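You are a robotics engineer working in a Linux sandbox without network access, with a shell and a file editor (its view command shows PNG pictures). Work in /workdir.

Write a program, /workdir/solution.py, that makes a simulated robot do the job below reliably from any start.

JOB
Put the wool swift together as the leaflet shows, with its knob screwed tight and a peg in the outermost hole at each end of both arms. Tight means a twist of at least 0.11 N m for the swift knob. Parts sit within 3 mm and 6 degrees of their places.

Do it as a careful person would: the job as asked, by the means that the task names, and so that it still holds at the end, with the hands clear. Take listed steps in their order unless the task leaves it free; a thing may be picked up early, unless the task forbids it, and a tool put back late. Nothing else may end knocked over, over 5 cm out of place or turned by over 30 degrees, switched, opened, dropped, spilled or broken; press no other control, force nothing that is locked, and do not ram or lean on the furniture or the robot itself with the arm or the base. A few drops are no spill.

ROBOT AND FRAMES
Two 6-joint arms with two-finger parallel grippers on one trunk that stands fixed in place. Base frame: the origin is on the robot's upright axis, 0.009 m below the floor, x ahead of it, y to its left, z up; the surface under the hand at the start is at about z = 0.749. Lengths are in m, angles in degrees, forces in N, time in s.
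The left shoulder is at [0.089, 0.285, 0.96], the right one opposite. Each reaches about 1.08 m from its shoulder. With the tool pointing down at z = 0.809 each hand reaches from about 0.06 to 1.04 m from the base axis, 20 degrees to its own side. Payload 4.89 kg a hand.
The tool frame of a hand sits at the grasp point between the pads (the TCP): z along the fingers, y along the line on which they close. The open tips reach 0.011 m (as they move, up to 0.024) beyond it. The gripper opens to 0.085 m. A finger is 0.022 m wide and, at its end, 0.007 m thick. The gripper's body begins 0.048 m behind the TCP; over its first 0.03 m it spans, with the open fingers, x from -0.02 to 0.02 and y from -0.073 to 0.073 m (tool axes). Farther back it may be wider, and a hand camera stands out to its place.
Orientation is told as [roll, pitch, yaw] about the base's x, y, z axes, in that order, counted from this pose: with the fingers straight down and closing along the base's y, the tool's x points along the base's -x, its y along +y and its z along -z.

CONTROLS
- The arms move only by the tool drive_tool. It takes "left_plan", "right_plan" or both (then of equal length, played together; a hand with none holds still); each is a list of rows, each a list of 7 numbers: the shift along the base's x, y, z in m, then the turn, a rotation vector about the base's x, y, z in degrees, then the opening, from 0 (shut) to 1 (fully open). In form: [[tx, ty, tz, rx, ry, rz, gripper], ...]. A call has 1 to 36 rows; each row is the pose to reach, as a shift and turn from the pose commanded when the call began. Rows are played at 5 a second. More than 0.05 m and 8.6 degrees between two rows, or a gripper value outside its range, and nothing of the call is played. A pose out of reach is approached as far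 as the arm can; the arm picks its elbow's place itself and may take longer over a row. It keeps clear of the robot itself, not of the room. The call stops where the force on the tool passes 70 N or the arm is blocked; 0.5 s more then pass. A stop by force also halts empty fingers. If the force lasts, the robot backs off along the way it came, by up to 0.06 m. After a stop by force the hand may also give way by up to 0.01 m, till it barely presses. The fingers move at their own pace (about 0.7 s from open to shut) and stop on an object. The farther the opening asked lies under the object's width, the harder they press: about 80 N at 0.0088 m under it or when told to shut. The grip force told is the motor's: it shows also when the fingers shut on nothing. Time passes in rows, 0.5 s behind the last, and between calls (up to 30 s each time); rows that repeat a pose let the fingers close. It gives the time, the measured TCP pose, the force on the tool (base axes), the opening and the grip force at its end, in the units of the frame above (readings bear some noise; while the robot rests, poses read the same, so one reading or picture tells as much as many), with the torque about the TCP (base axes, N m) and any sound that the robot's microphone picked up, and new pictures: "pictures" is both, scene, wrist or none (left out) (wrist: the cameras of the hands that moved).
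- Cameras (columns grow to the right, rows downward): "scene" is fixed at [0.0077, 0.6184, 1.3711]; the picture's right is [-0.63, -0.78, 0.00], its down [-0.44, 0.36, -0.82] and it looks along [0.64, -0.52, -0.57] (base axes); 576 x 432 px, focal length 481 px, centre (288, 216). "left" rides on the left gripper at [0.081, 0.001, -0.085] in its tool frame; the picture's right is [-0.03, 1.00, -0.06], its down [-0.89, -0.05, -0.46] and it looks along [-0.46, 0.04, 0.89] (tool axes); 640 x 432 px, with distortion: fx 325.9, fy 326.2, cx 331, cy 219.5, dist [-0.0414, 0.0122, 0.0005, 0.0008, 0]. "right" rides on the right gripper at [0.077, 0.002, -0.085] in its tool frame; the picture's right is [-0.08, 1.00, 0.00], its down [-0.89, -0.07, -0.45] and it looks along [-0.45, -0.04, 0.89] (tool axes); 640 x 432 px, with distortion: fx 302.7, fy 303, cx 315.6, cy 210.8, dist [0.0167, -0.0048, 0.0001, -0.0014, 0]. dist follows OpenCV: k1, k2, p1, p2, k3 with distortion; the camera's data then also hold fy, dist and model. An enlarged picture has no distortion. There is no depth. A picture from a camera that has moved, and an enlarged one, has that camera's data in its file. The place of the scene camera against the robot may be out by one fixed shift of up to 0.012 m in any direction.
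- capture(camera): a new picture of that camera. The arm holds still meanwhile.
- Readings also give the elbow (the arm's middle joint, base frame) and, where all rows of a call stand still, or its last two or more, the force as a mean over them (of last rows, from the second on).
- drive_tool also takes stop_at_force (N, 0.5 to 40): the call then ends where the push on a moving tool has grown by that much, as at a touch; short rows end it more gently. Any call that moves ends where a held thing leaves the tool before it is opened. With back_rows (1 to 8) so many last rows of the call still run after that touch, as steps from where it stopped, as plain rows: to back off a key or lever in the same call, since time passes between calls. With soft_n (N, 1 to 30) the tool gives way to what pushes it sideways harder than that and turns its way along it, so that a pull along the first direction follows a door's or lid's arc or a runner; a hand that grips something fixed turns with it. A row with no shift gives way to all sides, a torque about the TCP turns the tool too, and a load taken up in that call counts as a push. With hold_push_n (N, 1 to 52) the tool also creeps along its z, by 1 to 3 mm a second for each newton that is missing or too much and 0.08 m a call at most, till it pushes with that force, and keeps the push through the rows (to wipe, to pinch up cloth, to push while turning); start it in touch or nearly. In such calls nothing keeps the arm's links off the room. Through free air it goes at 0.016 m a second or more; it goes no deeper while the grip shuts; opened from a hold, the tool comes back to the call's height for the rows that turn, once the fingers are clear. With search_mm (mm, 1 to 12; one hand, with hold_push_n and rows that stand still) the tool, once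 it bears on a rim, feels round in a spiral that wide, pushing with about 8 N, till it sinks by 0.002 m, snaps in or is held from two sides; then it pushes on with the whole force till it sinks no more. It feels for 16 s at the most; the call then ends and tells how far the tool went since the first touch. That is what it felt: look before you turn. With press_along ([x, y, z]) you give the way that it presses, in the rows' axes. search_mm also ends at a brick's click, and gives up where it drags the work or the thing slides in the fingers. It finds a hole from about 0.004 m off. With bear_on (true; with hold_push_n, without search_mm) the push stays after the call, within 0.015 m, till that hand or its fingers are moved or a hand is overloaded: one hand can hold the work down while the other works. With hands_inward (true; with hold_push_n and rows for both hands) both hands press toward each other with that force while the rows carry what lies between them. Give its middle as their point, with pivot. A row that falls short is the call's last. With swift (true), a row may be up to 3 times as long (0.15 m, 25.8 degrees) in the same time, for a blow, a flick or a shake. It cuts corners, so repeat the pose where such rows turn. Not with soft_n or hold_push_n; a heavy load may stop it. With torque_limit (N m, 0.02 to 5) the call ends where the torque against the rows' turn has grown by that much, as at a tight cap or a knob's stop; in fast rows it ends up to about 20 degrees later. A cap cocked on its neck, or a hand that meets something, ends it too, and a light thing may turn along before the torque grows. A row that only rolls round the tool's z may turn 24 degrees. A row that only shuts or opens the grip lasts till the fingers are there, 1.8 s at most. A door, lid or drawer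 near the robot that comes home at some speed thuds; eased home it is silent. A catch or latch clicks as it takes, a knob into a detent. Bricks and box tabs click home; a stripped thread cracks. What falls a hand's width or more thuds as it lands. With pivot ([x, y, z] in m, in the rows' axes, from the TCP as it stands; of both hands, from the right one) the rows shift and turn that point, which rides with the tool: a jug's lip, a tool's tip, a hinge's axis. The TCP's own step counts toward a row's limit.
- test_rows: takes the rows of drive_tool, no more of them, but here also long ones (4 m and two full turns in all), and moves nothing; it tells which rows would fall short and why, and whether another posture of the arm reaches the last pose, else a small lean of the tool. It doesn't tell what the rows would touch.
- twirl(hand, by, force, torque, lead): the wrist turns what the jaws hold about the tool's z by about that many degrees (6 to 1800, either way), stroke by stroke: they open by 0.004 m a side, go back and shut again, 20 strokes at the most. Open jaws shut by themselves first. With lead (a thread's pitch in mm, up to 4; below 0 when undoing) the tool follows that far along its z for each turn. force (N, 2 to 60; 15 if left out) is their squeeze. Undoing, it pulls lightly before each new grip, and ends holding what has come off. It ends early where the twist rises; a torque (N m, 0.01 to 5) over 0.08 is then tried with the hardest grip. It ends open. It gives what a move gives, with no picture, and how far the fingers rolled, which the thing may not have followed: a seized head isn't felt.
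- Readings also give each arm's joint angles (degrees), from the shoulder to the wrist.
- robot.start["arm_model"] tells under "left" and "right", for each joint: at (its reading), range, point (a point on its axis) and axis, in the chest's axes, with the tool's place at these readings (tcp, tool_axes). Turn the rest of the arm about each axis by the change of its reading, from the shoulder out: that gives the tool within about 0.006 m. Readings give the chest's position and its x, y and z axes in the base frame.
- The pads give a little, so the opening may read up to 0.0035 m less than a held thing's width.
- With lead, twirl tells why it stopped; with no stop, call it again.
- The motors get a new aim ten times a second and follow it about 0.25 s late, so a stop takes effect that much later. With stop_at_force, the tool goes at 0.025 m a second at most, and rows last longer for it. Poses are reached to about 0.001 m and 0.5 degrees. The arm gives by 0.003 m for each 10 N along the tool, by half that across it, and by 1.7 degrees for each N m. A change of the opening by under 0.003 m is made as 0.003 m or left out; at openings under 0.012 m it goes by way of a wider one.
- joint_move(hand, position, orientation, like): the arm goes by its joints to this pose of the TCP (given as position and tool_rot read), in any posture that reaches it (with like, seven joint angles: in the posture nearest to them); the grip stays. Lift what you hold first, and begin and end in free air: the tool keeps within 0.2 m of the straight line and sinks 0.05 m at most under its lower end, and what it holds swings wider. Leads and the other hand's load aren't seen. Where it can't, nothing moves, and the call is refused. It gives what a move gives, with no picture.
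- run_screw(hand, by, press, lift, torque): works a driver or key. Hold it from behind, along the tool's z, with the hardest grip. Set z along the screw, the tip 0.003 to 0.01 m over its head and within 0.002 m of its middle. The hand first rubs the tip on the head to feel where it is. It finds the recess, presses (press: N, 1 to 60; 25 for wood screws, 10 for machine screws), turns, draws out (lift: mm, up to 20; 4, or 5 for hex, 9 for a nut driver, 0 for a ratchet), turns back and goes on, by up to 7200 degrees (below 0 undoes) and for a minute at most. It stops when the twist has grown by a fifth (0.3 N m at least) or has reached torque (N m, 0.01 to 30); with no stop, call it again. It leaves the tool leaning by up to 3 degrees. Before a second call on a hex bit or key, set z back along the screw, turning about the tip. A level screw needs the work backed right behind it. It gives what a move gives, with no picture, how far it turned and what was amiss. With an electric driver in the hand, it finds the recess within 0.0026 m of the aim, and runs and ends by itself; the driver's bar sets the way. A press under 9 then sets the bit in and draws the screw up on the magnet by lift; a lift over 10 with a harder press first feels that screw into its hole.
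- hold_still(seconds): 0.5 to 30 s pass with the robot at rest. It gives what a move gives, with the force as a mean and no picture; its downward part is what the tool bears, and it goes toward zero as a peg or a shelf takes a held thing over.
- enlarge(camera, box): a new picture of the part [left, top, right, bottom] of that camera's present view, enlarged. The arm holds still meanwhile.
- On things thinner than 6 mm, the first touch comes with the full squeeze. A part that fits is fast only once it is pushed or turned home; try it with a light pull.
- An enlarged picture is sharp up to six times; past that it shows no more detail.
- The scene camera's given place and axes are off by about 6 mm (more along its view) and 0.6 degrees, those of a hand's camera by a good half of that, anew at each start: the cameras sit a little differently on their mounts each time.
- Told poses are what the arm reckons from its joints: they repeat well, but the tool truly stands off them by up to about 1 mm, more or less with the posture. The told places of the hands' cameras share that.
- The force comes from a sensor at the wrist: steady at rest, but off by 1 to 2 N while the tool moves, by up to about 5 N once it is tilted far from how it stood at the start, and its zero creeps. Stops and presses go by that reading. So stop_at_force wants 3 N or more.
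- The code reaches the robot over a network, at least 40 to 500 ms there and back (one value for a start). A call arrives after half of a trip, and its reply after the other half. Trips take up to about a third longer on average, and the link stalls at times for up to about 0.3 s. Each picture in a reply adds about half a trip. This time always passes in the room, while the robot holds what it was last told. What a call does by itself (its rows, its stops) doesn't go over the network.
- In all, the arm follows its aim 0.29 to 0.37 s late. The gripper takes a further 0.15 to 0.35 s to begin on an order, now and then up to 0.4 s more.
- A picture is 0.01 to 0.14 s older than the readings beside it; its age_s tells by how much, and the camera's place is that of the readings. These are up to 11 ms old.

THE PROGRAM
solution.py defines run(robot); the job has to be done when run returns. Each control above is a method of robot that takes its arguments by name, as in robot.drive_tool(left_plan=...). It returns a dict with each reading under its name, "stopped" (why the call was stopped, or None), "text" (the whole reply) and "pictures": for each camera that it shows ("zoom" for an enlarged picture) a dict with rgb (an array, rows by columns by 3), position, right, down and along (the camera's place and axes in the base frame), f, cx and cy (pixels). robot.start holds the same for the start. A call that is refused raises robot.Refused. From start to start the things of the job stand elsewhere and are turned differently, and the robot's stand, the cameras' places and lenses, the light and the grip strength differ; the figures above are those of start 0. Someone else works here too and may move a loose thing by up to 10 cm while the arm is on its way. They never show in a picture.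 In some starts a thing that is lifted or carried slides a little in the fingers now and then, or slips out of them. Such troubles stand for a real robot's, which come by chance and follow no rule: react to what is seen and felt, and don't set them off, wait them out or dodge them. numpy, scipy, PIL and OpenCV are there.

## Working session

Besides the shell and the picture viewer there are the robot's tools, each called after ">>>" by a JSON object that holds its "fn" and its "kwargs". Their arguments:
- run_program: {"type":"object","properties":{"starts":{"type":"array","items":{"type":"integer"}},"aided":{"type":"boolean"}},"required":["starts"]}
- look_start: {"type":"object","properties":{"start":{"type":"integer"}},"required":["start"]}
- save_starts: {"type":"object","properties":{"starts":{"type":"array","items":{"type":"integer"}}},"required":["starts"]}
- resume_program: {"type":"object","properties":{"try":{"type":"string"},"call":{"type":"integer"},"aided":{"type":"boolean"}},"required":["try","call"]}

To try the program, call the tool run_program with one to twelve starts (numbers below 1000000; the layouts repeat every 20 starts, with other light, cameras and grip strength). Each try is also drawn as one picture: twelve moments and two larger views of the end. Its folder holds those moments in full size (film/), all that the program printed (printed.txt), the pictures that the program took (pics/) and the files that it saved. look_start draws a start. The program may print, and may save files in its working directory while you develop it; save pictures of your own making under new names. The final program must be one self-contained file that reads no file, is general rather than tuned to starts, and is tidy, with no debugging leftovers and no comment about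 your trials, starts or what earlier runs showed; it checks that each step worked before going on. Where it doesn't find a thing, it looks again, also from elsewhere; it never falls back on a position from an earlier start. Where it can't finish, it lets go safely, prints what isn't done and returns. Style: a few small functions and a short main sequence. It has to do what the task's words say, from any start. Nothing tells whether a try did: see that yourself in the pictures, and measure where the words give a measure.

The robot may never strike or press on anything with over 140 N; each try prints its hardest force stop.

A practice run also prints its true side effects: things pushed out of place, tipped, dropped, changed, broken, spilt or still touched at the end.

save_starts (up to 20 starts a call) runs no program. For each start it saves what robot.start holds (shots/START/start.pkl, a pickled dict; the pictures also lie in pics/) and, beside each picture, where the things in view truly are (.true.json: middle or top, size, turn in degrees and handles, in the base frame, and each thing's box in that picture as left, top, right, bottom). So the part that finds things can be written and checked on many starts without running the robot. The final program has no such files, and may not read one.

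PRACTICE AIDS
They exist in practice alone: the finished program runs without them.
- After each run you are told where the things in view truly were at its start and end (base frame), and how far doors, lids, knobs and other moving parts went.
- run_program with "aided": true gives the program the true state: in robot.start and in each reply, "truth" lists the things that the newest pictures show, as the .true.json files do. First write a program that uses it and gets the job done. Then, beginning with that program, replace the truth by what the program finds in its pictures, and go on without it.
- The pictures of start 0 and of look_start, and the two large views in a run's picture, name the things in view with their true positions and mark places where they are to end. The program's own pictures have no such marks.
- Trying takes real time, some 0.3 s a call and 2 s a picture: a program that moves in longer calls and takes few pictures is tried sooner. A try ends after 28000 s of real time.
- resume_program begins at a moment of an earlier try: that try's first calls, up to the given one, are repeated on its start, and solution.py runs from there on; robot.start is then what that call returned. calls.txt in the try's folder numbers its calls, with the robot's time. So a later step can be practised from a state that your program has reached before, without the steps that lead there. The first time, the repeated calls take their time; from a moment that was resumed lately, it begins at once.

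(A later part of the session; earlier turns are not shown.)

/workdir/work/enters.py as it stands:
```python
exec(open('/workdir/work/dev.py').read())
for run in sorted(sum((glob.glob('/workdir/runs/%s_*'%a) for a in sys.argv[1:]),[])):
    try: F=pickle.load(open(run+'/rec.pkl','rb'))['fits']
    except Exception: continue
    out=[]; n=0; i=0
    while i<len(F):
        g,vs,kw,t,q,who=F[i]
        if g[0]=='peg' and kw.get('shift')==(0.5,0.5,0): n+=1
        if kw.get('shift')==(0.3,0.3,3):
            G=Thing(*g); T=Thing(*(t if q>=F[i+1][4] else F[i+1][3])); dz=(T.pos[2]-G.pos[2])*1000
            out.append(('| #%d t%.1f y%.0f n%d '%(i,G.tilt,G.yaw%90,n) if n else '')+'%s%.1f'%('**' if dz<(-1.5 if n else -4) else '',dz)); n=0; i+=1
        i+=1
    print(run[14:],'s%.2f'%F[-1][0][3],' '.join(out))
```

```bash
cd /workdir && (awk '$1==749,$1==751' runs/048_start101/log.txt; awk '$1==767,$1==774' runs/048_start101/log.txt) | cut -c1-112 | sed 's/  */ /g'; python work/enters.py '049' | sed 's/ t[0-9.]* y[0-9]* n[0-9]*//g; s/#[0-9]* //g' | cut -c1-200
```

```text
 749 1457.2 r n=22 [ 0.781 -0.1309 0.9599] [0.1, 0.4, -60.0] w17.7 F [-0.1 0.4 -0.3] Tz -0.01 {'stop_at_force
 FIT 295 peg n=1 q=0.78 [ 0.781 -0.1304 0.9716] d [-0. 0.3 -0. ] r [ 0.2 -0.5 0. ] yaw -60.0 s 1.063
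 FIT 296 peg n=1 q=0.73 [ 0.7797 -0.1281 0.9697] d [-2.7 0.3 -2. ] r [ 0.2 -2.3 0. ] yaw -60.0 s 1.063
 FIT 297 peg n=1 q=0.66 [ 0.7799 -0.1284 0.9651] d [-2.3 0.3 3.5] r [ 0.2 -2.9 -0. ] yaw -60.0 s 1.063
 FIT 298 peg n=1 q=0.57 [ 0.7811 -0.1305 0.9631] d [ 0.1 0.3 11.5] r [ 0.1 -2.1 0. ] yaw -60.0 s 1.063
 751 1459.9 r n=5 [ 0.7812 -0.1304 0.9427] [-0.3, 0.8, -60.0] w17.7 F [ 0.4 0. -0.2] Tz -0.01 {'stop_at_force
 767 1476.6 r n=5 [ 0.7809 -0.131 0.9213] [-0.3, 0.8, -60.0] w17.7 F [-0.5 0.1 -0.7] Tz -0.01 {'stop_at_force
 FIT 315 arm end n=1 q=0.55 [ 0.7811 -0.1302 0.8249] d [-0.1 -0. -0.1] r [0. 0. 0.] yaw 30.2 s 1.063
 FIT 316 arm end n=1 q=0.57 [ 0.7812 -0.1303 0.8241] d [-0.1 -0.2 8.1] r [0. 0. 0.] yaw 30.2 s 1.063
 769 1478.7 r n=5 [ 0.7808 -0.131 0.9151] [-0.3, 0.8, -60.0] w17.7 F [ 0.8 -0.1 0.6] Tz -0.01 {'stop_at_force
 770 1480.9 r n=4 [ 0.7809 -0.131 0.9151] [-0.3, 0.8, -60.0] w33.3 F [ 0.9 -0.2 0.6] Tz -0.01 
== set_peg arm end call 770
== locate peg peg call 770
 771 1482.8 r n=6 [ 0.7809 -0.1311 1.0398] [-0.3, 0.8, -60.0] w33.3 F [-0.1 0.6 -0.5] Tz -0.03 
 772 1487.6 r n=20 [ 0.8497 -0.1059 1.0397] [-0.1, 0.4, 86.2] w33.3 F [ 0. -0.2 -0.2] Tz -0.01 
 SOUND thud
 773 1490.0 r n=8 [ 0.8545 -0.1042 1.0387] [0.0, 0.4, 137.3] w33.3 F [-0.6 -0.1 -0.9] Tz -0.04 
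 775 1491.9 r n=5 [ 0.7718 -0.2092 1.0399] [-0.2, -0.4, 137.2] w33.3 F [ 0.7 0.1 -0.8] Tz -0.02 
 FIT 317 peg n=2 q=0.59 [ 0.8114 -0.152 0.8708] d [12.9 7.2 -0.2] r [0. 0. 0.] yaw 137.4 s 1.063
== fetch peg peg call 776
 777 1493.8 r n=3 [ 0.8109 -0.1521 1.0394] [0.1, 0.2, 137.6] w33.3 F [ 0.1 -0.2 -0.7] Tz -0.02 
 778 1500.1 r n=28 [ 0.8116 -0.1521 0.9071] [0.0, 0.2, 137.6] w33.3 F [-0.1 -0.7 -0.4] Tz -0.01 {'stop_at_force
 FIT 318 peg n=1 q=0.56 [ 0.8115 -0.1518 0.8708] d [ 0.1 -0.2 0. ] r [0. 0. 0.] yaw 137.4 s 1.063
 780 1503.5 r n=11 [ 0.812 -0.1515 0.8588] [0.3, -0.2, 137.1] w33.3 F [-0.3 0.3 -0.3] Tz 0.01 {'stop_at_force
 781 1505.6 r n=4 [ 0.812 -0.1516 0.8587] [0.3, -0.2, 137.1] w17.2 F [-0.4 -0.1 -0.2] Tz -0.01 
 782 1508.8 r n=12 [ 0.8116 -0.1515 1.1305] [0.3, -0.3, 137.1] w17.2 F [ 0.4 0. -1.5] Tz -0.02 
 783 1513.5 r n=20 [ 0.4378 -0.306 1.1301] [0.0, 0.1, -9.0] w17.2 F [ 0.4 0.2 -0.1] Tz -0.03 
 784 1515.9 r n=8 [ 0.306 -0.3592 1.1302] [-0.4, 0.2, -60.0] w17.2 F [ 0.6 -0.1 -0.5] Tz -0.03 
 FIT 319 arm end n=1 q=0.03 [ 0.4063 -0.294 0.8259] d [ -2.8 -43.9 0. ] r [ 0. 0. -0.1] yaw -150.1 s 1.0
 FIT 320 arm end n=1 q=0.03 [ 0.4048 -0.2938 0.8315] d [ -1.6 -44.8 -0. ] r [-0. 0. -0.4] yaw -150.4 s 1.0
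 FIT 321 arm end n=1 q=0.26 [ 0.4399 -0.3619 0.8373] d [ 2.4 31.8 -0. ] r [-0. 0. -1.] yaw -151.0 s 1.063
 786 1518.5 r n=7 [ 0.5011 -0.2709 1.0627] [0.0, -0.3, -60.0] w17.2 F [-0.1 -0.4 -0.5] Tz -0.02 
 FIT 322 arm end n=1 q=0.06 [ 0.4359 -0.3562 0.826 ] d [ 2.6 24.8 0.1] r [0. 0. 0.8] yaw -149.2 s 1.063
 FIT 323 arm end n=1 q=0.18 [ 0.4278 -0.3452 0.8318] d [ 4.2 11.2 0.1] r [-0. -0. 0.6] yaw -149.4 s 1.063
 FIT 324 arm end n=1 q=0.17 [ 0.4286 -0.3426 0.8374] d [2.4 9.4 0.1] r [-0. -0. -0.2] yaw -150.2 s 1.063
 788 1520.6 r n=4 [ 0.5015 -0.2716 1.1312] [0.0, -0.2, -60.0] w17.2 F [ 0.5 -0.2 -1.3] Tz -0.02 
 789 1522.3 r n=5 [ 0.6097 -0.1841 1.1302] [0.2, 0.0, -60.0] w17.2 F [ 0.5 -0.3 -0.4] Tz -0.02 
 FIT 325 arm end n=1 q=0.15 [ 0.4193 -0.3252 0.8259] d [ 1.5 -10.4 0. ] r [0. 0. 2.4] yaw -147.6 s 1.063
 FIT 326 arm end n=1 q=0.16 [ 0.4213 -0.3223 0.8314] d [ -1.6 -11.9 -0.1] r [-0. -0. -0.3] yaw -150.3 s 1.0
 FIT 327 arm end n=1 q=0.14 [ 0.4239 -0.3197 0.8367] d [ -5. -12.8 -0.2] r [-0. 0. 1.1] yaw -148.9 s 1.0
 791 1525.8 r n=13 [ 0.2459 -0.3945 1.13 ] [0.2, 0.0, -60.0] w17.2 F [ 0.7 -0.4 -0.3] Tz -0.04 
 FIT 328 arm end n=1 q=0.16 [ 0.4325 -0.3459 0.8259] d [ 0.4 14.2 -0. ] r [ 0. 0. -0.9] yaw -150.9 s 1.063
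 FIT 329 arm end n=1 q=0.20 [ 0.4263 -0.3318 0.8315] d [-1.2 -1.1 0. ] r [-0. 0. -0.8] yaw -150.8 s 1.063
 FIT 330 arm end n=1 q=0.08 [ 0.425 -0.3296 0.8372] d [-0.9 -3.7 0. ] r [-0. 0. -0.6] yaw -150.6 s 1.063
!! TROUBLE in set_peg an arm's end was not seen where it should be
== let_go call 792
 793 1527.8 l n=4 [0.4204 0.5998 1.0805] [0.1, 0.1, 0.4] w49.7 F [ 0.3 -0.2 0. ] Tz -0.01 
== set_down right peg call 793
== put right peg 0.7697788312151415 call 793
 794 1532.5 r n=20 [ 0.6657 -0.215 1.1309] [0.1, -0.4, 85.9] w17.2 F [ 0.2 0. -0.7] Tz -0.02 
 795 1534.9 r n=8 [ 0.8118 -0.152 1.1305] [0.3, -0.2, 136.9] w17.2 F [-0.5 -0.3 -0.4] Tz -0.02 
 796 1542.8 r n=36 [ 0.8123 -0.1522 0.9539] [0.3, -0.2, 137.4] w17.2 F [ 0.1 -0.2 -0.3] Tz -0.02 {'stop_at_forc
 797 1545.8 r n=11 [ 0.8129 -0.1517 0.9045] [0.3, -0.2, 137.4] w17.2 F [-0.1 -0.5 -0.3] Tz -0.02 {'stop_at_forc
 FIT 331 peg n=1 q=0.77 [ 0.8129 -0.1523 0.9168] d [-0.7 0.5 0.2] r [ 0.6 2. -0. ] yaw 137.4 s 1.063
 FIT 332 peg n=1 q=0.67 [ 0.8151 -0.1545 0.9131] d [-3.8 0.6 -3.5] r [ 0.5 -0.3 -0. ] yaw 137.4 s 1.063
 FIT 333 peg n=1 q=0.67 [ 0.8151 -0.1546 0.9096] d [-3.8 0.7 3.1] r [ 0.5 -1. 0. ] yaw 137.4 s 1.063
 FIT 334 peg n=1 q=0.67 [ 0.8164 -0.1557 0.9019] d [-5.5 0.7 5.3] r [ 0.4 -3.4 -0. ] yaw 137.4 s 1.063
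 799 1548.3 r n=5 [ 0.8111 -0.1501 0.8868] [-0.4, -2.3, 137.0] w17.2 F [ 0. 0.2 -0.4] Tz -0.01 {'stop_at_forc
 800 1549.9 r n=4 [ 0.8123 -0.1513 0.8869] [-0.4, -2.3, 137.0] w17.2 F [ 0.9 0.2 -1.2] Tz -0.01 
 801 1551.5 r n=4 [ 0.812 -0.1508 0.8868] [-0.4, -2.3, 137.0] w17.2 F [ 0.5 -0.4 -1.4] Tz -0.02 
 802 1553.0 r n=4 [ 0.8111 -0.1507 0.8874] [-0.4, -2.3, 137.0] w17.2 F [ 0.3 0. -1.7] Tz -0.02 
 803 1554.6 r n=4 [ 0.8117 -0.1503 0.8867] [-0.4, -2.3, 137.0] w17.2 F [ 0.8 -0.4 -0.6] Tz -0.02 
 804 1555.6 r n=1 [ 0.8117 -0.1503 0.8867] [-0.4, -2.3, 137.0] w17.2 F [ 0.7 -0.4 -0.7] Tz -0.03 
 805 1557.6 r n=13 [ 0.8118 -0.1503 0.8747] [-0.4, -2.3, 137.0] w17.2 F [ 0.2 -0.2 0.5] Tz 0.0 {'stop_at_force
 806 1558.8 r n=9 [ 0.8117 -0.1502 0.8747] [-0.4, -2.3, 137.0] w17.2 F [ 0.2 -0.2 0.3] Tz -0.01 {'stop_at_forc
 807 1560.2 r n=3 [ 0.8116 -0.1502 0.9046] [-0.4, -2.3, 137.0] w17.2 F [ 0. -0.3 -1.7] Tz -0.03 
 808 1561.3 r n=2 [ 0.8109 -0.15 0.9045] [-0.4, -2.3, 137.9] w17.2 F [ 0.6 0. -0.1] Tz -0.02 {'stop_at_forc
 FIT 335 peg n=1 q=0.82 [ 0.8111 -0.1512 0.9168] d [-0.1 0.1 0.1] r [-0. 0.2 -0. ] yaw 137.9 s 1.063
 FIT 336 peg n=1 q=0.70 [ 0.8135 -0.1533 0.9135] d [-3.3 0.1 -3.2] r [-0. -2.2 0. ] yaw 137.9 s 1.063
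 FIT 337 peg n=1 q=0.66 [ 0.8152 -0.1547 0.9034] d [-5.5 -0.1 -3.4] r [ 0.1 -5.1 0. ] yaw 137.9 s 1.063
 FIT 338 peg n=1 q=0.67 [ 0.8148 -0.1543 0.9025] d [-4.9 -0.1 5.7] r [ 0. -5. -0.] yaw 137.9 s 1.063
 810 1563.9 r n=5 [ 0.8116 -0.1502 0.886 ] [-0.4, -2.3, 137.9] w17.2 F [ 0.7 0. -0.6] Tz -0.01 {'stop_at_forc
 811 1565.4 r n=4 [ 0.8108 -0.1497 0.8859] [-0.4, -2.3, 137.9] w17.2 F [ 0.7 -0.4 -1.3] Tz -0.02 
 812 1566.4 r n=1 [ 0.8108 -0.1497 0.8858] [-0.4, -2.3, 137.9] w17.2 F [ 0.6 -0.4 -1.1] Tz -0.02 
 813 1568.3 r n=12 [ 0.8106 -0.1499 0.8746] [-0.5, -2.2, 137.9] w17.2 F [-0.2 0.1 -0.2] Tz -0.01 {'stop_at_for
 814 1569.6 r n=9 [ 0.8106 -0.1499 0.8746] [-0.4, -2.3, 137.9] w17.2 F [-0.3 0. -0.2] Tz -0.02 {'stop_at_forc
 815 1570.9 r n=3 [ 0.8106 -0.1498 0.9047] [-0.4, -2.3, 137.9] w17.2 F [ 0. -0.4 -1.1] Tz -0.03 
 816 1572.1 r n=2 [ 0.8117 -0.1498 0.9046] [0.0, -2.0, 136.3] w17.2 F [ 0.2 -0.5 -1. ] Tz -0.03 {'stop_at_force
 FIT 339 peg n=1 q=0.84 [ 0.8119 -0.151 0.917 ] d [-0.1 0.1 0. ] r [ 0. -0.1 0. ] yaw 136.3 s 1.063
 FIT 340 peg n=1 q=0.73 [ 0.814 -0.153 0.9135] d [-2.9 0.1 -3.4] r [-0. -2.3 0. ] yaw 136.3 s 1.063
 FIT 341 peg n=1 q=0.69 [ 0.8139 -0.1529 0.9092] d [-2.9 0.1 2.2] r [-0.1 -3. 0. ] yaw 136.3 s 1.063
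 FIT 342 peg n=1 q=0.70 [ 0.8156 -0.1544 0.9028] d [-5.2 0. 5.8] r [ 0.1 -5.3 0. ] yaw 136.3 s 1.063
 818 1574.7 r n=5 [ 0.8127 -0.1508 0.8857] [-0.4, -2.3, 136.3] w17.2 F [-0.2 -0.8 -0.2] Tz -0.01 {'stop_at_forc
 819 1576.2 r n=4 [ 0.8119 -0.1503 0.8855] [-0.2, -2.7, 136.3] w17.2 F [ 1. -0.1 -0.6] Tz -0.02 
 820 1577.8 r n=4 [ 0.812 -0.1502 0.8855] [-0.2, -2.7, 136.3] w17.2 F [ 0.7 -0.5 -0.3] Tz -0.02 
 821 1579.3 r n=4 [ 0.8119 -0.151 0.8857] [-0.2, -2.7, 136.3] w17.2 F [ 1. 0.2 -0.7] Tz -0.02 
 822 1580.9 r n=4 [ 0.8123 -0.151 0.8858] [-0.2, -2.7, 136.3] w17.2 F [ 0.1 -0.3 -0.7] Tz -0.03 
 823 1581.8 r n=1 [ 0.8123 -0.1511 0.8857] [-0.2, -2.7, 136.3] w17.2 F [ 0.1 -0.4 -0.6] Tz -0.03 
 824 1583.8 r n=12 [ 0.8121 -0.1509 0.8747] [-0.2, -2.7, 136.3] w17.2 F [-0.4 -0.5 -0.4] Tz -0.01 {'stop_at_for
 825 1585.0 r n=9 [ 0.812 -0.1508 0.8747] [-0.2, -2.7, 136.3] w17.2 F [-0.4 -0.4 -0.2] Tz -0.02 {'stop_at_forc
 826 1586.3 r n=3 [ 0.8122 -0.1507 0.9042] [-0.2, -2.7, 136.3] w17.2 F [-0.1 -0.7 -0.7] Tz -0.03 
 827 1587.5 r n=2 [ 0.8113 -0.1507 0.904 ] [-0.4, -2.3, 138.7] w17.2 F [ 0.2 -0.6 -0.4] Tz -0.03 {'stop_at_forc
 FIT 343 peg n=1 q=0.84 [ 0.8114 -0.1519 0.9165] d [ 0.2 -0. 0.1] r [-0.1 0. 0. ] yaw 138.7 s 1.063
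 FIT 344 peg n=1 q=0.74 [ 0.8137 -0.1538 0.9128] d [-2.8 -0. -3.6] r [-0.2 -2.3 0. ] yaw 138.7 s 1.063
 FIT 345 peg n=1 q=0.67 [ 0.8156 -0.1552 0.903 ] d [-5.1 -0.2 -3.4] r [-0.1 -5.3 0. ] yaw 138.7 s 1.063
 FIT 346 peg n=1 q=0.68 [ 0.8152 -0.1549 0.9022] d [-4.7 -0.2 5.8] r [-0.1 -5.2 0. ] yaw 138.7 s 1.063
 829 1590.0 r n=5 [ 0.8106 -0.1511 0.8865] [-0.4, -2.3, 138.7] w17.2 F [ 0.3 -0.6 -1. ] Tz -0.02 {'stop_at_forc
 830 1591.6 r n=4 [ 0.8116 -0.1505 0.8864] [-0.4, -2.3, 138.7] w17.2 F [ 0.5 -0.3 -0.7] Tz -0.02 
 831 1593.1 r n=4 [ 0.8114 -0.1512 0.8866] [-0.4, -2.3, 138.7] w17.2 F [ 0.4 0. -1.5] Tz -0.04 
 832 1594.7 r n=4 [ 0.8109 -0.1511 0.8866] [-0.4, -2.3, 138.7] w17.2 F [ 0. 0. -0.2] Tz -0.03 
 833 1595.6 r n=1 [ 0.8109 -0.1511 0.8866] [-0.4, -2.3, 138.7] w17.2 F [-0.1 0.1 -0.3] Tz -0.02 
 834 1597.7 r n=13 [ 0.811 -0.151 0.8747] [-0.4, -2.3, 138.7] w17.2 F [ 0.7 -0.5 0.7] Tz -0.01 {'stop_at_for
 835 1598.9 r n=9 [ 0.811 -0.151 0.8747] [-0.4, -2.3, 138.7] w17.2 F [ 0.5 -0.7 0.9] Tz -0.02 {'stop_at_forc
 836 1600.2 r n=3 [ 0.8107 -0.1512 0.904 ] [-0.4, -2.3, 138.7] w17.2 F [-0.2 -0.6 0. ] Tz -0.03 
 837 1601.4 r n=2 [ 0.8128 -0.1492 0.904 ] [0.1, -2.0, 135.5] w17.2 F [ 0.2 -0.9 -0.5] Tz -0.03 {'stop_at_force
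 FIT 347 peg n=1 q=0.88 [ 0.8131 -0.1504 0.9165] d [-0.3 -0. -0. ] r [ 0. -0.1 0. ] yaw 135.5 s 1.063
 FIT 348 peg n=1 q=0.74 [ 0.8152 -0.1525 0.9129] d [-3.2 -0. -3.6] r [-0. -2.4 0. ] yaw 135.5 s 1.063
 FIT 349 peg n=1 q=0.65 [ 0.8152 -0.1526 0.9094] d [-3.3 0.1 2.9] r [-0. -3. 0.] yaw 135.5 s 1.063
 FIT 350 peg n=1 q=0.67 [ 0.8162 -0.1535 0.9015] d [-4.7 0.1 4.9] r [ 0. -5.2 0. ] yaw 135.5 s 1.063
 839 1604.0 r n=5 [ 0.8115 -0.15 0.8864] [-0.1, -2.7, 135.5] w17.2 F [ 0.2 -0.3 -1.1] Tz -0.01 {'stop_at_forc
 840 1605.6 r n=4 [ 0.8129 -0.1499 0.8864] [-0.1, -2.7, 135.5] w17.2 F [ 0.3 -0.3 -1.2] Tz -0.03 
 841 1607.1 r n=4 [ 0.8127 -0.1499 0.8864] [-0.1, -2.7, 135.5] w17.2 F [ 0.5 -0.7 -0.7] Tz -0.03 
 842 1608.1 r n=1 [ 0.8127 -0.15 0.8863] [-0.1, -2.7, 135.5] w17.2 F [ 0.6 -0.7 -0.6] Tz -0.03 
 843 1610.1 r n=12 [ 0.8124 -0.15 0.8747] [-0.1, -2.7, 135.5] w17.2 F [-0.2 -1. 0.1] Tz -0.03 {'stop_at_for
 844 1611.3 r n=9 [ 0.8123 -0.15 0.8747] [-0.1, -2.7, 135.5] w17.2 F [ 0. -0.9 0.1] Tz -0.02 {'stop_at_forc
 845 1612.7 r n=3 [ 0.8126 -0.15 0.9037] [-0.1, -2.7, 135.5] w17.2 F [-0.2 0.2 -0.4] Tz -0.03 
 846 1613.8 r n=2 [ 0.8106 -0.1495 0.9047] [-0.3, -2.3, 137.0] w17.2 F [ 0. -1.2 -1.2] Tz -0.03 {'stop_at_forc
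 FIT 351 peg n=1 q=0.87 [ 0.8109 -0.1508 0.9172] d [0. 0. 0.1] r [-0.1 0.1 -0. ] yaw 137.0 s 1.063
 FIT 352 peg n=1 q=0.72 [ 0.8133 -0.153 0.9139] d [-3.2 -0. -3.3] r [-0.1 -2.3 0. ] yaw 137.0 s 1.063
 FIT 353 peg n=1 q=0.67 [ 0.8137 -0.1533 0.911 ] d [-3.7 -0. 3.8] r [-0.1 -3. 0. ] yaw 137.0 s 1.063
 FIT 354 peg n=1 q=0.69 [ 0.8146 -0.154 0.9031] d [-4.9 -0.1 6. ] r [-0.1 -5.1 0. ] yaw 137.0 s 1.063
 848 1616.4 r n=5 [ 0.8103 -0.1497 0.8859] [-0.3, -2.3, 137.0] w17.2 F [-0.2 -0.4 -0.5] Tz -0.01 {'stop_at_forc
 849 1618.0 r n=4 [ 0.8108 -0.1495 0.8867] [-0.3, -2.3, 137.0] w17.2 F [ 0.3 -0.1 -0.5] Tz -0.02 
 850 1619.5 r n=4 [ 0.8106 -0.1496 0.8863] [-0.3, -2.3, 137.0] w17.2 F [-0.1 -0.2 -0.5] Tz -0.03 
 851 1620.5 r n=1 [ 0.8105 -0.1496 0.8862] [-0.3, -2.3, 137.0] w17.2 F [ 0. -0.2 -0.5] Tz -0.02 
 852 1622.4 r n=12 [ 0.8107 -0.1497 0.8747] [-0.4, -2.2, 137.0] w17.2 F [ 0.1 -0.6 1. ] Tz -0.01 {'stop_at_for
 853 1623.6 r n=9 [ 0.8107 -0.1497 0.8747] [-0.3, -2.2, 137.0] w17.2 F [-0.3 -0.7 1.3] Tz -0.01 {'stop_at_forc
 854 1625.0 r n=3 [ 0.8106 -0.1495 0.9036] [-0.3, -2.3, 137.0] w17.2 F [-0.6 -1.3 -1.1] Tz -0.03 
 855 1626.1 r n=2 [ 0.8124 -0.1509 0.905 ] [0.1, -2.0, 137.5] w17.2 F [-1.1 0.3 -0.5] Tz -0.02 {'stop_at_force
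 FIT 355 peg n=1 q=0.80 [ 0.8128 -0.1523 0.9176] d [-0.2 0.1 0. ] r [-0. -0.2 0. ] yaw 137.5 s 1.063
 FIT 356 peg n=1 q=0.70 [ 0.8153 -0.1546 0.9146] d [-3.6 0.1 -3. ] r [-0. -2.7 0. ] yaw 137.5 s 1.063
 FIT 357 peg n=1 q=0.68 [ 0.8156 -0.1548 0.9113] d [-4. 0.1 3.8] r [-0.1 -3.5 0. ] yaw 137.5 s 1.063
 FIT 358 peg n=1 q=0.68 [ 0.8142 -0.1536 0.9101] d [-2.2 0.3 12.6] r [-0.1 -2.8 0. ] yaw 137.5 s 1.063
 857 1628.6 r n=5 [ 0.8121 -0.1507 0.8858] [-0.3, -2.3, 137.0] w17.2 F [ 0.2 -1. 0.2] Tz -0.02 {'stop_at_forc
 858 1630.2 r n=4 [ 0.8127 -0.151 0.8856] [-0.3, -2.3, 137.0] w17.2 F [ 0.1 -0.8 -0.6] Tz -0.02 
 859 1631.7 r n=4 [ 0.812 -0.1518 0.8855] [-0.3, -2.3, 137.0] w17.2 F [-0.2 -0.5 -0.5] Tz -0.02 
 860 1633.2 r n=4 [ 0.8122 -0.1516 0.8855] [-0.3, -2.3, 137.0] w17.2 F [-0.3 -1. -0.7] Tz -0.03 
 861 1634.2 r n=1 [ 0.8123 -0.1516 0.8853] [-0.3, -2.3, 137.0] w17.2 F [-0.3 -1.1 -0.7] Tz -0.03 
 862 1636.1 r n=12 [ 0.8125 -0.1514 0.8747] [-0.3, -2.2, 137.0] w17.2 F [-0.3 -0.3 0.6] Tz -0.01 {'stop_at_for
 863 1637.3 r n=9 [ 0.8124 -0.1514 0.8747] [-0.3, -2.3, 137.0] w17.2 F [-0.4 -0.4 0.4] Tz -0.01 {'stop_at_forc
 864 1638.7 r n=3 [ 0.8122 -0.1513 0.9038] [-0.3, -2.3, 137.0] w17.2 F [-0.1 -0.8 -1.2] Tz -0.03 
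 865 1639.8 r n=2 [ 0.8113 -0.1511 0.9038] [0.1, -2.0, 137.0] w17.2 F [ 0.3 -1. -0.6] Tz -0.03 {'stop_at_force
 FIT 359 peg n=1 q=0.82 [ 0.8118 -0.1526 0.9165] d [-0.1 0. 0.1] r [-0. -0. 0.] yaw 137.0 s 1.063
 FIT 360 peg n=1 q=0.67 [ 0.8141 -0.1548 0.9133] d [-3.4 0.1 -3.1] r [-0.1 -2.5 0. ] yaw 137.0 s 1.063
 FIT 361 peg n=1 q=0.69 [ 0.8145 -0.1551 0.9101] d [-3.8 0.1 3.7] r [-0.1 -3.4 0. ] yaw 137.0 s 1.063
 FIT 362 peg n=1 q=0.69 [ 0.8152 -0.1558 0.9018] d [-4.8 0.1 5.4] r [-0.1 -5.7 0. ] yaw 137.0 s 1.063
 867 1642.4 r n=5 [ 0.8102 -0.1509 0.8859] [0.1, -2.1, 137.0] w17.2 F [ 0.4 -0.8 -0.1] Tz -0.01 {'stop_at_force
 868 1644.0 r n=4 [ 0.8115 -0.1499 0.8859] [0.1, -2.0, 137.0] w17.2 F [ 0.4 -0.4 0.4] Tz -0.02 
 869 1645.5 r n=4 [ 0.811 -0.1503 0.8866] [0.1, -2.0, 137.0] w17.2 F [ 0.2 0. -0.5] Tz -0.02 
 870 1646.6 r n=1 [ 0.811 -0.1504 0.8865] [0.1, -2.1, 137.0] w17.2 F [ 0.2 0. -0.3] Tz -0.02 
 871 1648.7 r n=13 [ 0.8112 -0.1502 0.8748] [0.1, -2.0, 137.0] w17.2 F [ 0.1 -0.3 -0.5] Tz -0.02 {'stop_at_forc
 872 1649.9 r n=9 [ 0.8111 -0.1502 0.8748] [0.1, -2.0, 137.0] w17.2 F [-0.2 -0.4 0. ] Tz -0.02 {'stop_at_force
< truncated lines 153-653 >
....2 -0.4] r [-12.1 -3.8 -0. ] yaw 120.4 s 1.063
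 FIT 617 peg n=2 q=0.07 [ 0.8075 -0.0087 0.873 ] d [-0.2 -6.7 1.1] r [3.1 4.5 0.1] yaw 150.2 s 1.063
 FIT 618 peg n=2 q=0.09 [ 0.8085 -0.0066 0.8722] d [-0.5 8. 0.3] r [-2.1 3.9 0. ] yaw 179.9 s 1.063
 FIT 619 peg n=2 q=0.08 [0.8058 0.0176 0.8723] d [-1.9 0.5 0.9] r [1.8 2.7 0. ] yaw -149.9 s 1.063
 FIT 620 peg n=2 q=0.02 [0.789 0.0402 0.8689] d [-9.1 -8.7 -0.3] r [-1.6 2.3 0. ] yaw -120.0 s 1.063
 FIT 621 peg n=2 q=0.08 [0.7779 0.0367 0.8709] d [-4.3 1.2 0.2] r [ 1.7 -1.1 0. ] yaw -90.0 s 1.063
 FIT 622 peg n=2 q=0.09 [0.7552 0.0321 0.8691] d [-6.7 -3.3 -0.8] r [ 3. -3. -0.] yaw -60.1 s 1.063
 FIT 623 peg n=2 q=0.06 [0.7571 0.0179 0.8746] d [6.5 4.6 0.6] r [ 3.4 -4.8 -0. ] yaw -30.2 s 1.063
 MAP fallen peg [0.7989 0.0501 0.7614] yaw 124 score 1.08
== find_fallen right fallen peg call 1167
1168 2235.3 r n=11 [ 0.8166 -0.0615 1.0398] [0.1, 0.0, 24.1] w33.3 F [-0.4 -0.5 -1.5] Tz -0.03 
1170 2237.6 r n=7 [0.7164 0.1278 1.0392] [-0.1, -0.1, 23.5] w33.3 F [-0.2 -1.4 -1.1] Tz -0.03 
 FIT 624 peg n=2 q=0.57 [0.832 0.0002 0.7688] d [-11.6 0.7 0.4] r [-2.6 -6. -0. ] yaw 125.0 s 1.063
 FIT 625 peg n=2 q=0.33 [0.7674 0.0827 0.7835] d [ 6.6 -7.6 -10.4] r [ 4.7 -1.7 -0. ] yaw -56.1 s 1.063
 FIT 626 peg n=2 q=0.82 [0.836 0.0025 0.7537] d [-0.3 -3.9 1.7] r [ 0.1 0.4 -0. ] yaw 124.3 s 1.063
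 FIT 627 peg n=2 q=0.58 [0.7701 0.0981 0.7537] d [-0.3 3.3 -2.6] r [ 0.3 -0.1 0. ] yaw 123.3 s 1.063
 FIT 628 peg n=2 q=0.51 [0.8381 0.0018 0.7496] d [-2.6 -5.2 6.3] r [ 1.1 12.3 -0. ] yaw -58.0 s 1.063
 FIT 629 peg n=2 q=0.31 [0.7687 0.1015 0.7505] d [-2.3 4. 3.7] r [-0.3 12.2 0.1] yaw 123.6 s 1.063
 FIT 630 peg n=2 q=0.82 [0.8361 0.0025 0.7536] d [-0. -0. 0.] r [ 0. -0. -0.] yaw 124.3 s 1.063
== stand_up right peg call 1171
== take_fallen right peg 0 call 1171
1172 2243.9 r n=15 [0.7964 0.016 1.0392] [0.0, -0.2, 124.5] w33.3 F [-0.8 -0.6 -0.8] Tz -0.03 
1173 2251.9 r n=36 [0.8113 0.0251 0.8626] [0.0, -0.2, 124.5] w33.3 F [-0.3 -0.2 -0.5] Tz -0.03 {'stop_at_force':
1174 2255.8 r n=17 [0.8174 0.0284 0.7932] [0.1, -0.1, 124.5] w33.3 F [-0.1 -0.8 0.6] Tz -0.03 {'stop_at_force':
!! TROUBLE in take_fallen the right hand met something on its way down
!! TROUBLE in stand_up the right hand met something on its way down
!! TROUBLE in locate the right hand met something on its way down
!! TROUBLE in set_peg the right hand met something on its way down
== let_go call 1174
1175 2257.3 l n=4 [0.4199 0.5998 1.0802] [0.0, 0.1, -0.3] w49.7 F [ 0. -0.5 -0.8] Tz 0.0 
1176 2258.9 r n=4 [0.8175 0.0285 0.7933] [0.0, -0.2, 124.5] w33.3 F [-0.3 -0.8 -0.5] Tz -0.02 
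== survey 0 call 1176
1177 2261.8 r n=11 [0.7991 0.0176 1.0294] [0.0, -0.2, 124.5] w33.3 F [ 0.2 -0.3 -1. ] Tz -0.04 
1178 2266.6 r n=20 [ 0.4199 -0.6 1.0802] [0.0, -0.1, 0.1] w33.3 F [-0.2 0.4 0. ] Tz -0.02 
1179 2268.6 l n=6 [0.4595 0.4496 1.1399] [0.2, 5.8, 0.1] w49.7 F [ 0.4 0.1 -0.5] Tz 0.01 
1181 2271.3 l n=9 [0.46 0.1505 1.1407] [0.0, 6.0, 0.1] w49.7 F [ 0.2 0.1 -0.1] Tz 0.02 
1183 2273.5 l n=6 [0.6207 0.1503 1.1394] [-0.2, 0.5, 0.0] w49.7 F [-0.2 -0.6 -0.4] Tz 0.01 
1185 2275.4 l n=5 [0.7596 0.1493 1.1397] [0.2, -14.0, 0.0] w49.7 F [ 0.3 -0.2 -0.9] Tz 0.02 
1187 2278.2 l n=9 [0.7607 0.4504 1.1402] [-0.1, -14.3, -0.1] w49.7 F [ 0. -0.6 -1.3] Tz 0.04 
1189 2280.1 l n=5 [0.619 0.4499 1.1405] [-0.1, 0.0, -0.2] w49.7 F [ 0.5 -0.4 -0.3] Tz 0.0 
1191 2282.6 l n=8 [0.4208 0.6002 1.0796] [-0.1, 0.0, -0.2] w49.7 F [ 0.7 -0.5 -0.4] Tz 0.03 
1192 2284.5 r n=6 [ 0.4594 -0.4499 1.1398] [-0.1, 6.1, -0.2] w33.3 F [-0.5 -0.5 -0.8] Tz -0.04 
1194 2287.2 r n=9 [ 0.4603 -0.1493 1.1405] [-0.1, 6.1, -0.2] w33.3 F [ 0. -0.3 -0.9] Tz -0.03 
1196 2289.2 r n=5 [ 0.6199 -0.1505 1.14 ] [0.3, -0.1, 0.2] w33.3 F [-0.3 -0.7 -1.1] Tz -0.03 
1198 2291.2 r n=5 [ 0.7604 -0.1502 1.1395] [-0.3, -14.0, 0.2] w33.3 F [-0.4 -1. -0.5] Tz 0.01 
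1200 2293.9 r n=9 [ 0.7602 -0.4505 1.1404] [0.2, -14.1, -0.2] w33.3 F [-0.5 0.1 -0.3] Tz -0.02 
1202 2295.9 r n=5 [ 0.6199 -0.4496 1.1399] [-0.1, 0.1, 0.0] w33.3 F [ 0.8 -0.3 -0.9] Tz -0.03 
1204 2298.6 r n=8 [ 0.4196 -0.5991 1.0803] [0.0, 0.1, 0.0] w33.3 F [ 0.7 -0.3 -0.6] Tz -0.03 
 MAP lower arm [ 0.6073 -0.2258 0.8259] yaw 103 score 0.92
 MAP peg block [ 0.7955 -0.0741 0.7699] yaw 104 score 0.93
== inspect peg right call 1204
1205 2305.3 r n=10 [ 0.7026 -0.4552 0.97 ] [0.1, -0.1, 12.4] w33.3 F [ 0. -0.4 -0.4] Tz -0.02 
1207 2306.8 r n=3 [ 0.685 -0.3793 0.9709] [0.1, -0.1, 12.8] w33.3 F [ 0. -1.1 -0.4] Tz -0.03 
 FIT 631 peg n=2 q=0.62 [ 0.6557 -0.4289 0.9205] d [ 1.7 -3.3 -6.1] r [0. 0. 0.] yaw 12.6 s 1.063
 FIT 632 peg n=2 q=0.90 [ 0.6558 -0.4289 0.9204] d [ 1.6 -0.6 -0.6] r [0. 0. 0.] yaw 12.6 s 1.063
 FIT 633 peg n=2 q=0.62 [ 0.6558 -0.4291 0.9203] d [1.5 2.1 4.9] r [-0. 0. 0.] yaw 12.6 s 1.063
== set_peg arm end call 1208
== locate peg peg call 1208
1209 2309.5 r n=4 [ 0.6853 -0.3796 1.0393] [0.2, -0.1, 12.8] w33.3 F [-0.2 -0.3 -1. ] Tz -0.03 
1210 2312.1 r n=9 [ 0.7632 -0.2076 1.0395] [-0.3, 0.3, -45.8] w33.3 F [ 0.3 -1.2 -0.7] Tz -0.02 
1212 2314.0 r n=5 [ 0.8566 -0.1076 1.0395] [-0.1, -0.1, -45.7] w33.3 F [-0.5 -0.5 -1. ] Tz -0.03 
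 FIT 634 peg n=2 q=0.13 [ 0.8178 -0.1571 0.8708] d [-5.9 2.2 -0.1] r [0. 0. 0.] yaw 134.3 s 1.063
 FIT 635 peg n=2 q=0.13 [ 0.7849 -0.1557 0.8715] d [ 0.7 -4.3 -0.7] r [-2. 2.7 -0. ] yaw -0.0 s 1.063
 FIT 636 peg n=2 q=0.05 [ 0.7988 -0.1656 0.8735] d [ 9.8 -4.2 -1.6] r [-2. -1.7 0. ] yaw 30.0 s 1.063
 FIT 637 peg n=2 q=0.06 [ 0.7939 -0.1778 0.8702] d [-2.8 5.2 -1. ] r [ 4. -1. 0.] yaw 60.0 s 1.063
 FIT 638 peg n=2 q=0.20 [ 0.8225 -0.177 0.8725] d [ 5.4 -7.3 -1.2] r [ 2.8 7.9 -0. ] yaw 90.2 s 1.063
 FIT 639 peg n=2 q=0.18 [ 0.8245 -0.1844 0.872 ] d [-2. 8.5 0.7] r [-3.3 3.9 0. ] yaw 119.9 s 1.063
 FIT 640 peg n=2 q=0.07 [ 0.84 -0.1722 0.8728] d [-0.4 5.7 1. ] r [-0.6 3.7 -0. ] yaw 150.0 s 1.063
 FIT 641 peg n=2 q=0.14 [ 0.848 -0.1552 0.8728] d [-1.2 3.8 1.2] r [ 1.9 1. -0. ] yaw -180.0 s 1.063
 FIT 642 peg n=2 q=0.06 [ 0.8435 -0.1345 0.8736] d [-1.1 -0.5 2.1] r [ 2.8 -0.3 0. ] yaw -150.0 s 1.063
 FIT 643 peg n=2 q=0.11 [ 0.8287 -0.1331 0.8743] d [ 9. 2.5 -0.5] r [ 0.5 4.2 -0. ] yaw -120.0 s 1.063
 FIT 644 peg n=2 q=0.03 [ 0.8128 -0.125 0.8735] d [ 5.1 -2.4 -0.1] r [0.5 2.5 0. ] yaw -90.0 s 1.063
 FIT 645 peg n=2 q=0.09 [ 0.8033 -0.1373 0.8766] d [13.9 -3.3 0.3] r [ 0.8 -0.8 -0. ] yaw -60.0 s 1.063
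 FIT 646 peg n=2 q=0.09 [ 0.7845 -0.1398 0.8703] d [-1.6 -5.4 -1.2] r [-0.9 0.5 -0. ] yaw -30.0 s 1.063
1214 2319.7 r n=4 [ 0.75 -0.1555 1.0401] [0.1, -0.1, -45.6] w33.3 F [-0.5 -0.2 -0.2] Tz -0.02 
1216 2321.6 r n=5 [ 0.8362 -0.0597 1.0392] [0.0, -0.1, -45.6] w33.3 F [-0.5 -0.7 -1. ] Tz -0.03 
 FIT 647 peg n=2 q=0.09 [ 0.8065 -0.1054 0.871 ] d [-7.1 0.8 0.1] r [0. 0. 0.] yaw 134.3 s 1.063
 FIT 648 peg n=2 q=0.13 [ 0.7736 -0.1038 0.8714] d [ 2.4 -3.9 -1.4] r [-1.9 2.8 -0. ] yaw -0.1 s 1.063
 FIT 649 peg n=2 q=0.09 [ 0.7764 -0.1156 0.8723] d [ 1.1 -0.8 -0.1] r [-3.2 4. 0. ] yaw 29.9 s 1.063
 FIT 650 peg n=2 q=0.07 [ 0.7854 -0.1283 0.8705] d [-2.2 0.2 -0.9] r [-2.9 2.6 -0. ] yaw 59.9 s 1.063
 FIT 651 peg n=2 q=0.06 [ 0.798 -0.1381 0.8694] d [-7.5 4. -0.3] r [7.2 3.6 0. ] yaw 90.2 s 1.063
 FIT 652 peg n=2 q=0.04 [ 0.8218 -0.1255 0.8722] d [-0.8 -4.3 0.4] r [-7.7 1.8 -0. ] yaw 119.9 s 1.063
 FIT 653 peg n=2 q=0.04 [ 0.8297 -0.1221 0.8712] d [-3.9 5.5 0.4] r [ 0.3 2.7 -0. ] yaw 150.0 s 1.063
 FIT 654 peg n=2 q=0.03 [ 0.8329 -0.0998 0.8731] d [0.7 0. 0.9] r [ 3.6 2.9 -0. ] yaw -179.9 s 1.063
 FIT 655 peg n=2 q=0.05 [ 0.8297 -0.0859 0.8734] d [0.8 1.8 1.2] r [2.2 2. 0. ] yaw -150.0 s 1.063
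 FIT 656 peg n=2 q=0.09 [ 0.8135 -0.0777 0.8736] d [ 6.5 -1.2 -0.5] r [ 3.2 3.6 -0. ] yaw -119.9 s 1.063
 FIT 657 peg n=2 q=0.05 [ 0.7973 -0.0743 0.8727] d [ 5.7 -4.8 -1.1] r [2.7 3.1 0. ] yaw -89.9 s 1.063
 FIT 658 peg n=2 q=0.05 [ 0.7964 -0.0742 0.874 ] d [6.6 7.9 0. ] r [-4.7 3.5 -0. ] yaw -60.2 s 1.063
 FIT 659 peg n=2 q=0.05 [ 0.7722 -0.0897 0.8719] d [ 0.3 -6.2 -0.2] r [0.7 0.9 0. ] yaw -30.0 s 1.063
1218 2327.2 r n=4 [ 0.737 -0.1046 1.0392] [0.1, -0.1, -45.6] w33.3 F [ 0. -0.7 -0.7] Tz -0.03 
1220 2329.1 r n=5 [ 0.8142 -0.0157 1.0395] [-0.3, 0.2, -46.1] w33.3 F [-0.3 -0.6 -1.2] Tz -0.04 
 FIT 660 peg n=2 q=0.11 [ 0.7954 -0.053 0.871 ] d [-7.8 -1.3 0.1] r [0. 0. 0.] yaw 134.3 s 1.063
 FIT 661 peg n=2 q=0.10 [ 0.7602 -0.0509 0.8724] d [ 2.5 -2.6 -0.4] r [-1.7 1.7 0. ] yaw -0.0 s 1.063
 FIT 662 peg n=2 q=0.09 [ 0.7629 -0.064 0.8721] d [ 0.8 -0.6 -0.2] r [-3.3 2.6 0. ] yaw 29.9 s 1.063
 FIT 663 peg n=2 q=0.07 [ 0.7717 -0.0787 0.8708] d [-3.9 -0.2 0. ] r [-3.2 0.8 -0. ] yaw 60.0 s 1.063
 FIT 664 peg n=2 q=0.15 [ 0.784 -0.0845 0.8702] d [-5.3 4.9 -0.2] r [ 6.6 1.6 -0. ] yaw 90.1 s 1.063
 FIT 665 peg n=2 q=0.05 [ 0.8069 -0.0726 0.8725] d [ 1.3 -3.5 0.1] r [-9.8 2.2 0. ] yaw 119.8 s 1.063
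 FIT 666 peg n=2 q=0.05 [ 0.8188 -0.0678 0.8713] d [-4.4 2. 0.7] r [ 1.1 3.1 -0. ] yaw 150.0 s 1.063
 FIT 667 peg n=2 q=0.03 [ 0.8192 -0.0501 0.8727] d [1.2 1.7 0.4] r [ 2.3 4.3 -0. ] yaw -179.9 s 1.063
 FIT 668 peg n=2 q=0.02 [ 0.8159 -0.0353 0.8723] d [ 1.4 2.2 -0.1] r [2.4 2.7 0. ] yaw -149.9 s 1.063
 FIT 669 peg n=2 q=0.07 [ 0.7975 -0.0172 0.8719] d [-0. -8.2 -0.1] r [ 7.3 1.1 -0. ] yaw -119.9 s 1.063
 FIT 670 peg n=2 q=0.04 [ 0.7846 -0.0238 0.8746] d [ 7.2 -4.4 0.4] r [2.6 4.1 0. ] yaw -89.9 s 1.063
 FIT 671 peg n=2 q=0.04 [ 0.7843 -0.0236 0.8748] d [8. 8.4 0.3] r [-3.6 4.1 -0. ] yaw -60.1 s 1.063
 FIT 672 peg n=2 q=0.09 [ 0.7633 -0.0382 0.8741] d [ 4.4 -4.1 0.8] r [ 1. -1.2 -0. ] yaw -30.0 s 1.063
1222 2334.8 r n=4 [ 0.7237 -0.0527 1.0398] [0.2, 0.1, -45.7] w33.3 F [-0.1 0.1 -0.7] Tz -0.02 
1224 2336.7 r n=5 [0.7895 0.0269 1.0392] [0.2, 0.1, -45.6] w33.3 F [-0.2 -1. -0.5] Tz -0.02 
 FIT 673 peg n=2 q=0.15 [0.7573 0.015 0.871 ] d [21.4 5. 0. ] r [0. 0. 0.] yaw 134.3 s 1.063
 FIT 674 peg n=2 q=0.07 [0.7494 0.0021 0.8725] d [ 4.7 -1.1 -1.1] r [-0.6 2.8 -0. ] yaw -0.0 s 1.063
 FIT 675 peg n=2 q=0.09 [ 0.7601 -0.0095 0.8747] d [11.5 -3.2 -0.9] r [-1.2 -5.5 0. ] yaw 30.1 s 1.063
 FIT 676 peg n=2 q=0.08 [ 0.7678 -0.03 0.873 ] d [-1.2 -9.7 1.5] r [1.2 2. 0. ] yaw 60.0 s 1.063
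 FIT 677 peg n=2 q=0.19 [ 0.7893 -0.0171 0.8746] d [ 11.2 -13.5 -0.9] r [-3. -3.8 -0. ] yaw 90.1 s 1.063
 FIT 678 peg n=2 q=0.18 [ 0.7917 -0.0168 0.8743] d [ 6.3 -3.7 0.4] r [-11.7 -0.2 0.1] yaw 120.1 s 1.063
 FIT 679 peg n=2 q=0.10 [ 0.8054 -0.0085 0.8729] d [ 0. -4.6 1. ] r [2.4 6.1 0. ] yaw 150.2 s 1.063
 FIT 680 peg n=2 q=0.13 [ 0.8101 -0.0067 0.8711] d [-3.1 9.9 0.1] r [-2.1 3.4 -0. ] yaw 179.9 s 1.063
 FIT 681 peg n=2 q=0.11 [0.806 0.0178 0.8724] d [-1.9 2.5 1.1] r [2.2 2.9 0. ] yaw -149.9 s 1.063
 FIT 682 peg n=2 q=0.04 [0.7807 0.0401 0.8707] d [ -3.4 -14.2 -0.3] r [-4.4 -1.3 -0. ] yaw -120.0 s 1.063
 FIT 683 peg n=2 q=0.08 [0.7771 0.037 0.8711] d [-2.8 1.3 -0.1] r [ 2.5 -1.4 0. ] yaw -90.0 s 1.063
 FIT 684 peg n=2 q=0.07 [0.7551 0.0321 0.87 ] d [-4.5 -3.5 -0.6] r [ 1.2 -3.5 -0. ] yaw -60.0 s 1.063
 FIT 685 peg n=2 q=0.11 [0.7573 0.0182 0.8745] d [ 8.1 3.7 -0. ] r [-2.9 0.4 -0. ] yaw -30.0 s 1.063
 MAP fallen peg [0.7989 0.0501 0.7614] yaw 124 score 1.11
== find_fallen right fallen peg call 1225
1226 2344.5 r n=11 [ 0.8169 -0.0609 1.0404] [-0.3, -0.3, 23.7] w33.3 F [-1. 0.2 0. ] Tz -0.03 
1228 2346.8 r n=7 [0.7157 0.1279 1.0384] [0.1, 0.0, 23.7] w33.3 F [ 0.4 -0.6 -0.6] Tz -0.04 
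 FIT 686 peg n=2 q=0.58 [0.832 0.0003 0.7694] d [-10.9 0.7 0.5] r [-2.6 -5.7 -0.1] yaw 124.8 s 1.063
 FIT 687 peg n=2 q=0.47 [0.7723 0.0867 0.7709] d [ -5.8 -1.3 -13.2] r [ 4.7 0.3 -0. ] yaw -55.7 s 1.063
 FIT 688 peg n=2 q=0.79 [0.8361 0.0027 0.7539] d [-0.1 -4.1 1.7] r [ 0.2 0.2 -0. ] yaw 124.2 s 1.063
 FIT 689 peg n=2 q=0.55 [0.7701 0.0982 0.754 ] d [-0. 3.4 -2.5] r [ 0.3 -0.1 0. ] yaw 122.9 s 1.063
 FIT 690 peg n=2 q=0.50 [0.8384 0.0019 0.7495] d [-2.6 -5.5 6.5] r [ 1.1 12.5 -0. ] yaw -58.2 s 1.063
 FIT 691 peg n=2 q=0.37 [0.7703 0.0987 0.7518] d [-1.9 3.8 0.3] r [-1.1 8.9 -0. ] yaw 125.2 s 1.063
 FIT 692 peg n=2 q=0.79 [0.8361 0.0027 0.7539] d [ 0. -0. -0.] r [ 0. -0. -0.] yaw 124.1 s 1.063
== stand_up right peg call 1229
== take_fallen right peg 0 call 1229
1230 2353.0 r n=15 [0.7967 0.0159 1.04 ] [0.0, 0.2, 124.7] w33.3 F [-0.5 0.2 -0.9] Tz -0.03 
1231 2360.9 r n=36 [0.8112 0.0252 0.8626] [0.0, 0.2, 124.6] w33.3 F [ 0.5 0.1 -0.5] Tz -0.02 {'stop_at_force': 
1232 2364.8 r n=17 [0.8171 0.0285 0.793 ] [0.1, 0.2, 124.6] w33.3 F [ 0.6 -0.9 1.3] Tz -0.02 {'stop_at_force': 
!! TROUBLE in take_fallen the right hand met something on its way down
!! TROUBLE in stand_up the right hand met something on its way down
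!! TROUBLE in locate the right hand met something on its way down
!! TROUBLE in set_peg the right hand met something on its way down
== let_go call 1232
1233 2366.4 l n=4 [0.4207 0.6001 1.0799] [-0.1, 0.1, -0.2] w49.7 F [ 0.7 -0.5 -0.4] Tz 0.0 
1234 2368.0 r n=4 [0.8171 0.0285 0.793 ] [0.1, 0.2, 124.6] w33.3 F [ 0.1 -0.7 0.7] Tz -0.02 
1235 2370.9 r n=11 [0.7998 0.018 1.0304] [0.0, 0.2, 124.6] w33.3 F [-0.7 0.6 -1.1] Tz -0.03 
1236 2375.7 r n=20 [ 0.4189 -0.6001 1.0799] [-0.1, -0.3, -0.1] w33.3 F [-0.4 0.2 -0.7] Tz -0.04 
1237 2378.1 l n=8 [0.5886 0.3978 1.0558] [0.0, 0.1, -0.2] w49.7 F [ 0.1 -0.1 -0.1] Tz -0.01 
1238 2381.6 r n=14 [ 0.5486 -0.1161 1.0459] [0.1, 0.2, -0.1] w33.3 F [-0.3 -0.5 -1.1] Tz -0.03 
049_start101 s1.06 | -0.3 -0.4 | -0.7 -1.2 | -1.0 -0.9 | 0.1 -0.1 | -0.3 -0.7 | 0.2 0.3 | -0.3 0.7 | 5.7 1.4 | 0.4 0.0
049_start107 s1.00 | 1.0 0.9 | -0.5 -1.1 | 0.0 -0.0 | 0.3 -0.0 | 0.4 -0.1 | 0.3 -0.1 | -0.4 -0.4 | 0.0 0.0 | 0.9 0.9 | -0.4 -0.7 | -0.0 -0.2 | -0.2 -0.5
049_start112 s0.93 | 0.2 0.1 | -0.5 -1.5 | 0.1 -0.2
049_start113 s0.97 | -0.5 0.1 | -0.3 -0.2 | 0.0 -0.6 | -0.4 -1.2 | 0.1 0.1 | -0.0 -0.1 | -0.1 -0.4 | -0.5 -1.0 | 0.0 -0.4 | -0.7 -0.5 | **-1.7 | -0.4 -0.8 | -0.7 -0.3
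049_start114 s0.94 | -0.4 -0.1 | -0.6 -0.3 | 0.0 -0.0 | **-2.3 | -0.0 0.4 | 0.5 0.2 | 0.0 -0.6 | -0.1 -0.3 | 0.1 0.1 | -0.8 -0.9 | 0.2 -0.1 | -0.1 -0.3 | -0.1 0.1
049_start115 s1.03 | **-2.0 | **-1.7 | -1.2 -3.3 | 0.0 -0.3 | -0.3 -1.4 | -0.7 -1.2 | 0.2 -0.3 | -1.1 -2.3 | 0.2 -0.4 | 0.8 -0.7 | -0.5 -0.3 | -0.1 -0.5 | -0.2 -0.5 | 0.1 -0.1
049_start116 s1.00 | -0.2 0.2 | 0.6 -0.2 | **-1.9 | **-2.9 | 0.4 0.4 | -0.9 -0.3 | **-1.7 | -0.1 -0.3 | -0.2 -0.2 | -0.1 -0.2 | 0.0 -0.7 | 0.3 0.2 | **-2.6 | -0.0 -0.9 | 0.1 -0.2 | 0.6 -0.1
049_start118 s1.07 | 0.4 0.2 | -0.2 0.1 | -0.7 0.0 | 0.8 0.5 | -0.5 -0.3 | 0.2 -0.1 | -0.2 -0.3 | 0.3 0.0 | -0.4 -0.3 | 0.0 0.3 | -0.5 -0.8 | 0.9 0.4
049_start121 s1.06 | 0.2 -0.3 | -0.7 -0.6 | 0.6 0.1 | -0.7 -0.8 | -0.5 -0.7 | -0.1 0.0 | 0.0 0.9 | 0.2 -0.5 | 0.6 0.7 | 0.4 -0.1 | -0.0 -0.6 | 0.1 -0.7
049_start122 s0.99 | 0.3 0.5 | 0.9 0.5 | -0.7 -1.0 | 0.3 0.4 | 1.0 1.5 | -0.1 -0.2 | -0.7 -0.8 | -0.1 -0.0 | 0.4 0.7 | -0.6 -0.1 | -0.2 0.4 | **-1.6 **-8.3 | 0.6 0.2 | -0.1 -0.1
049_start5019 s0.95 | -0.1 -0.0 | 0.8 -0.7 | -0.4 -0.4 | -0.2 -0.1 | -0.5 -0.2 | -0.3 -0.5 | 0.2 -0.2 | -0.3 -0.9 | 0.3 -0.8 | -0.3 -0.4 | -0.2 -0.4 | 0.3 -0.1
049_start5024 s1.02 | -0.8 -0.5 | -0.1 -0.6 | 0.7 0.4 | -0.0 0.3 | 0.2 0.2 | 0.2 0.2 | -0.7 -1.0 | -0.3 -0.4 | 0.1 -0.6 | 1.0 0.6 | -0.2 -0.2 | -0.2 -0.3
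```

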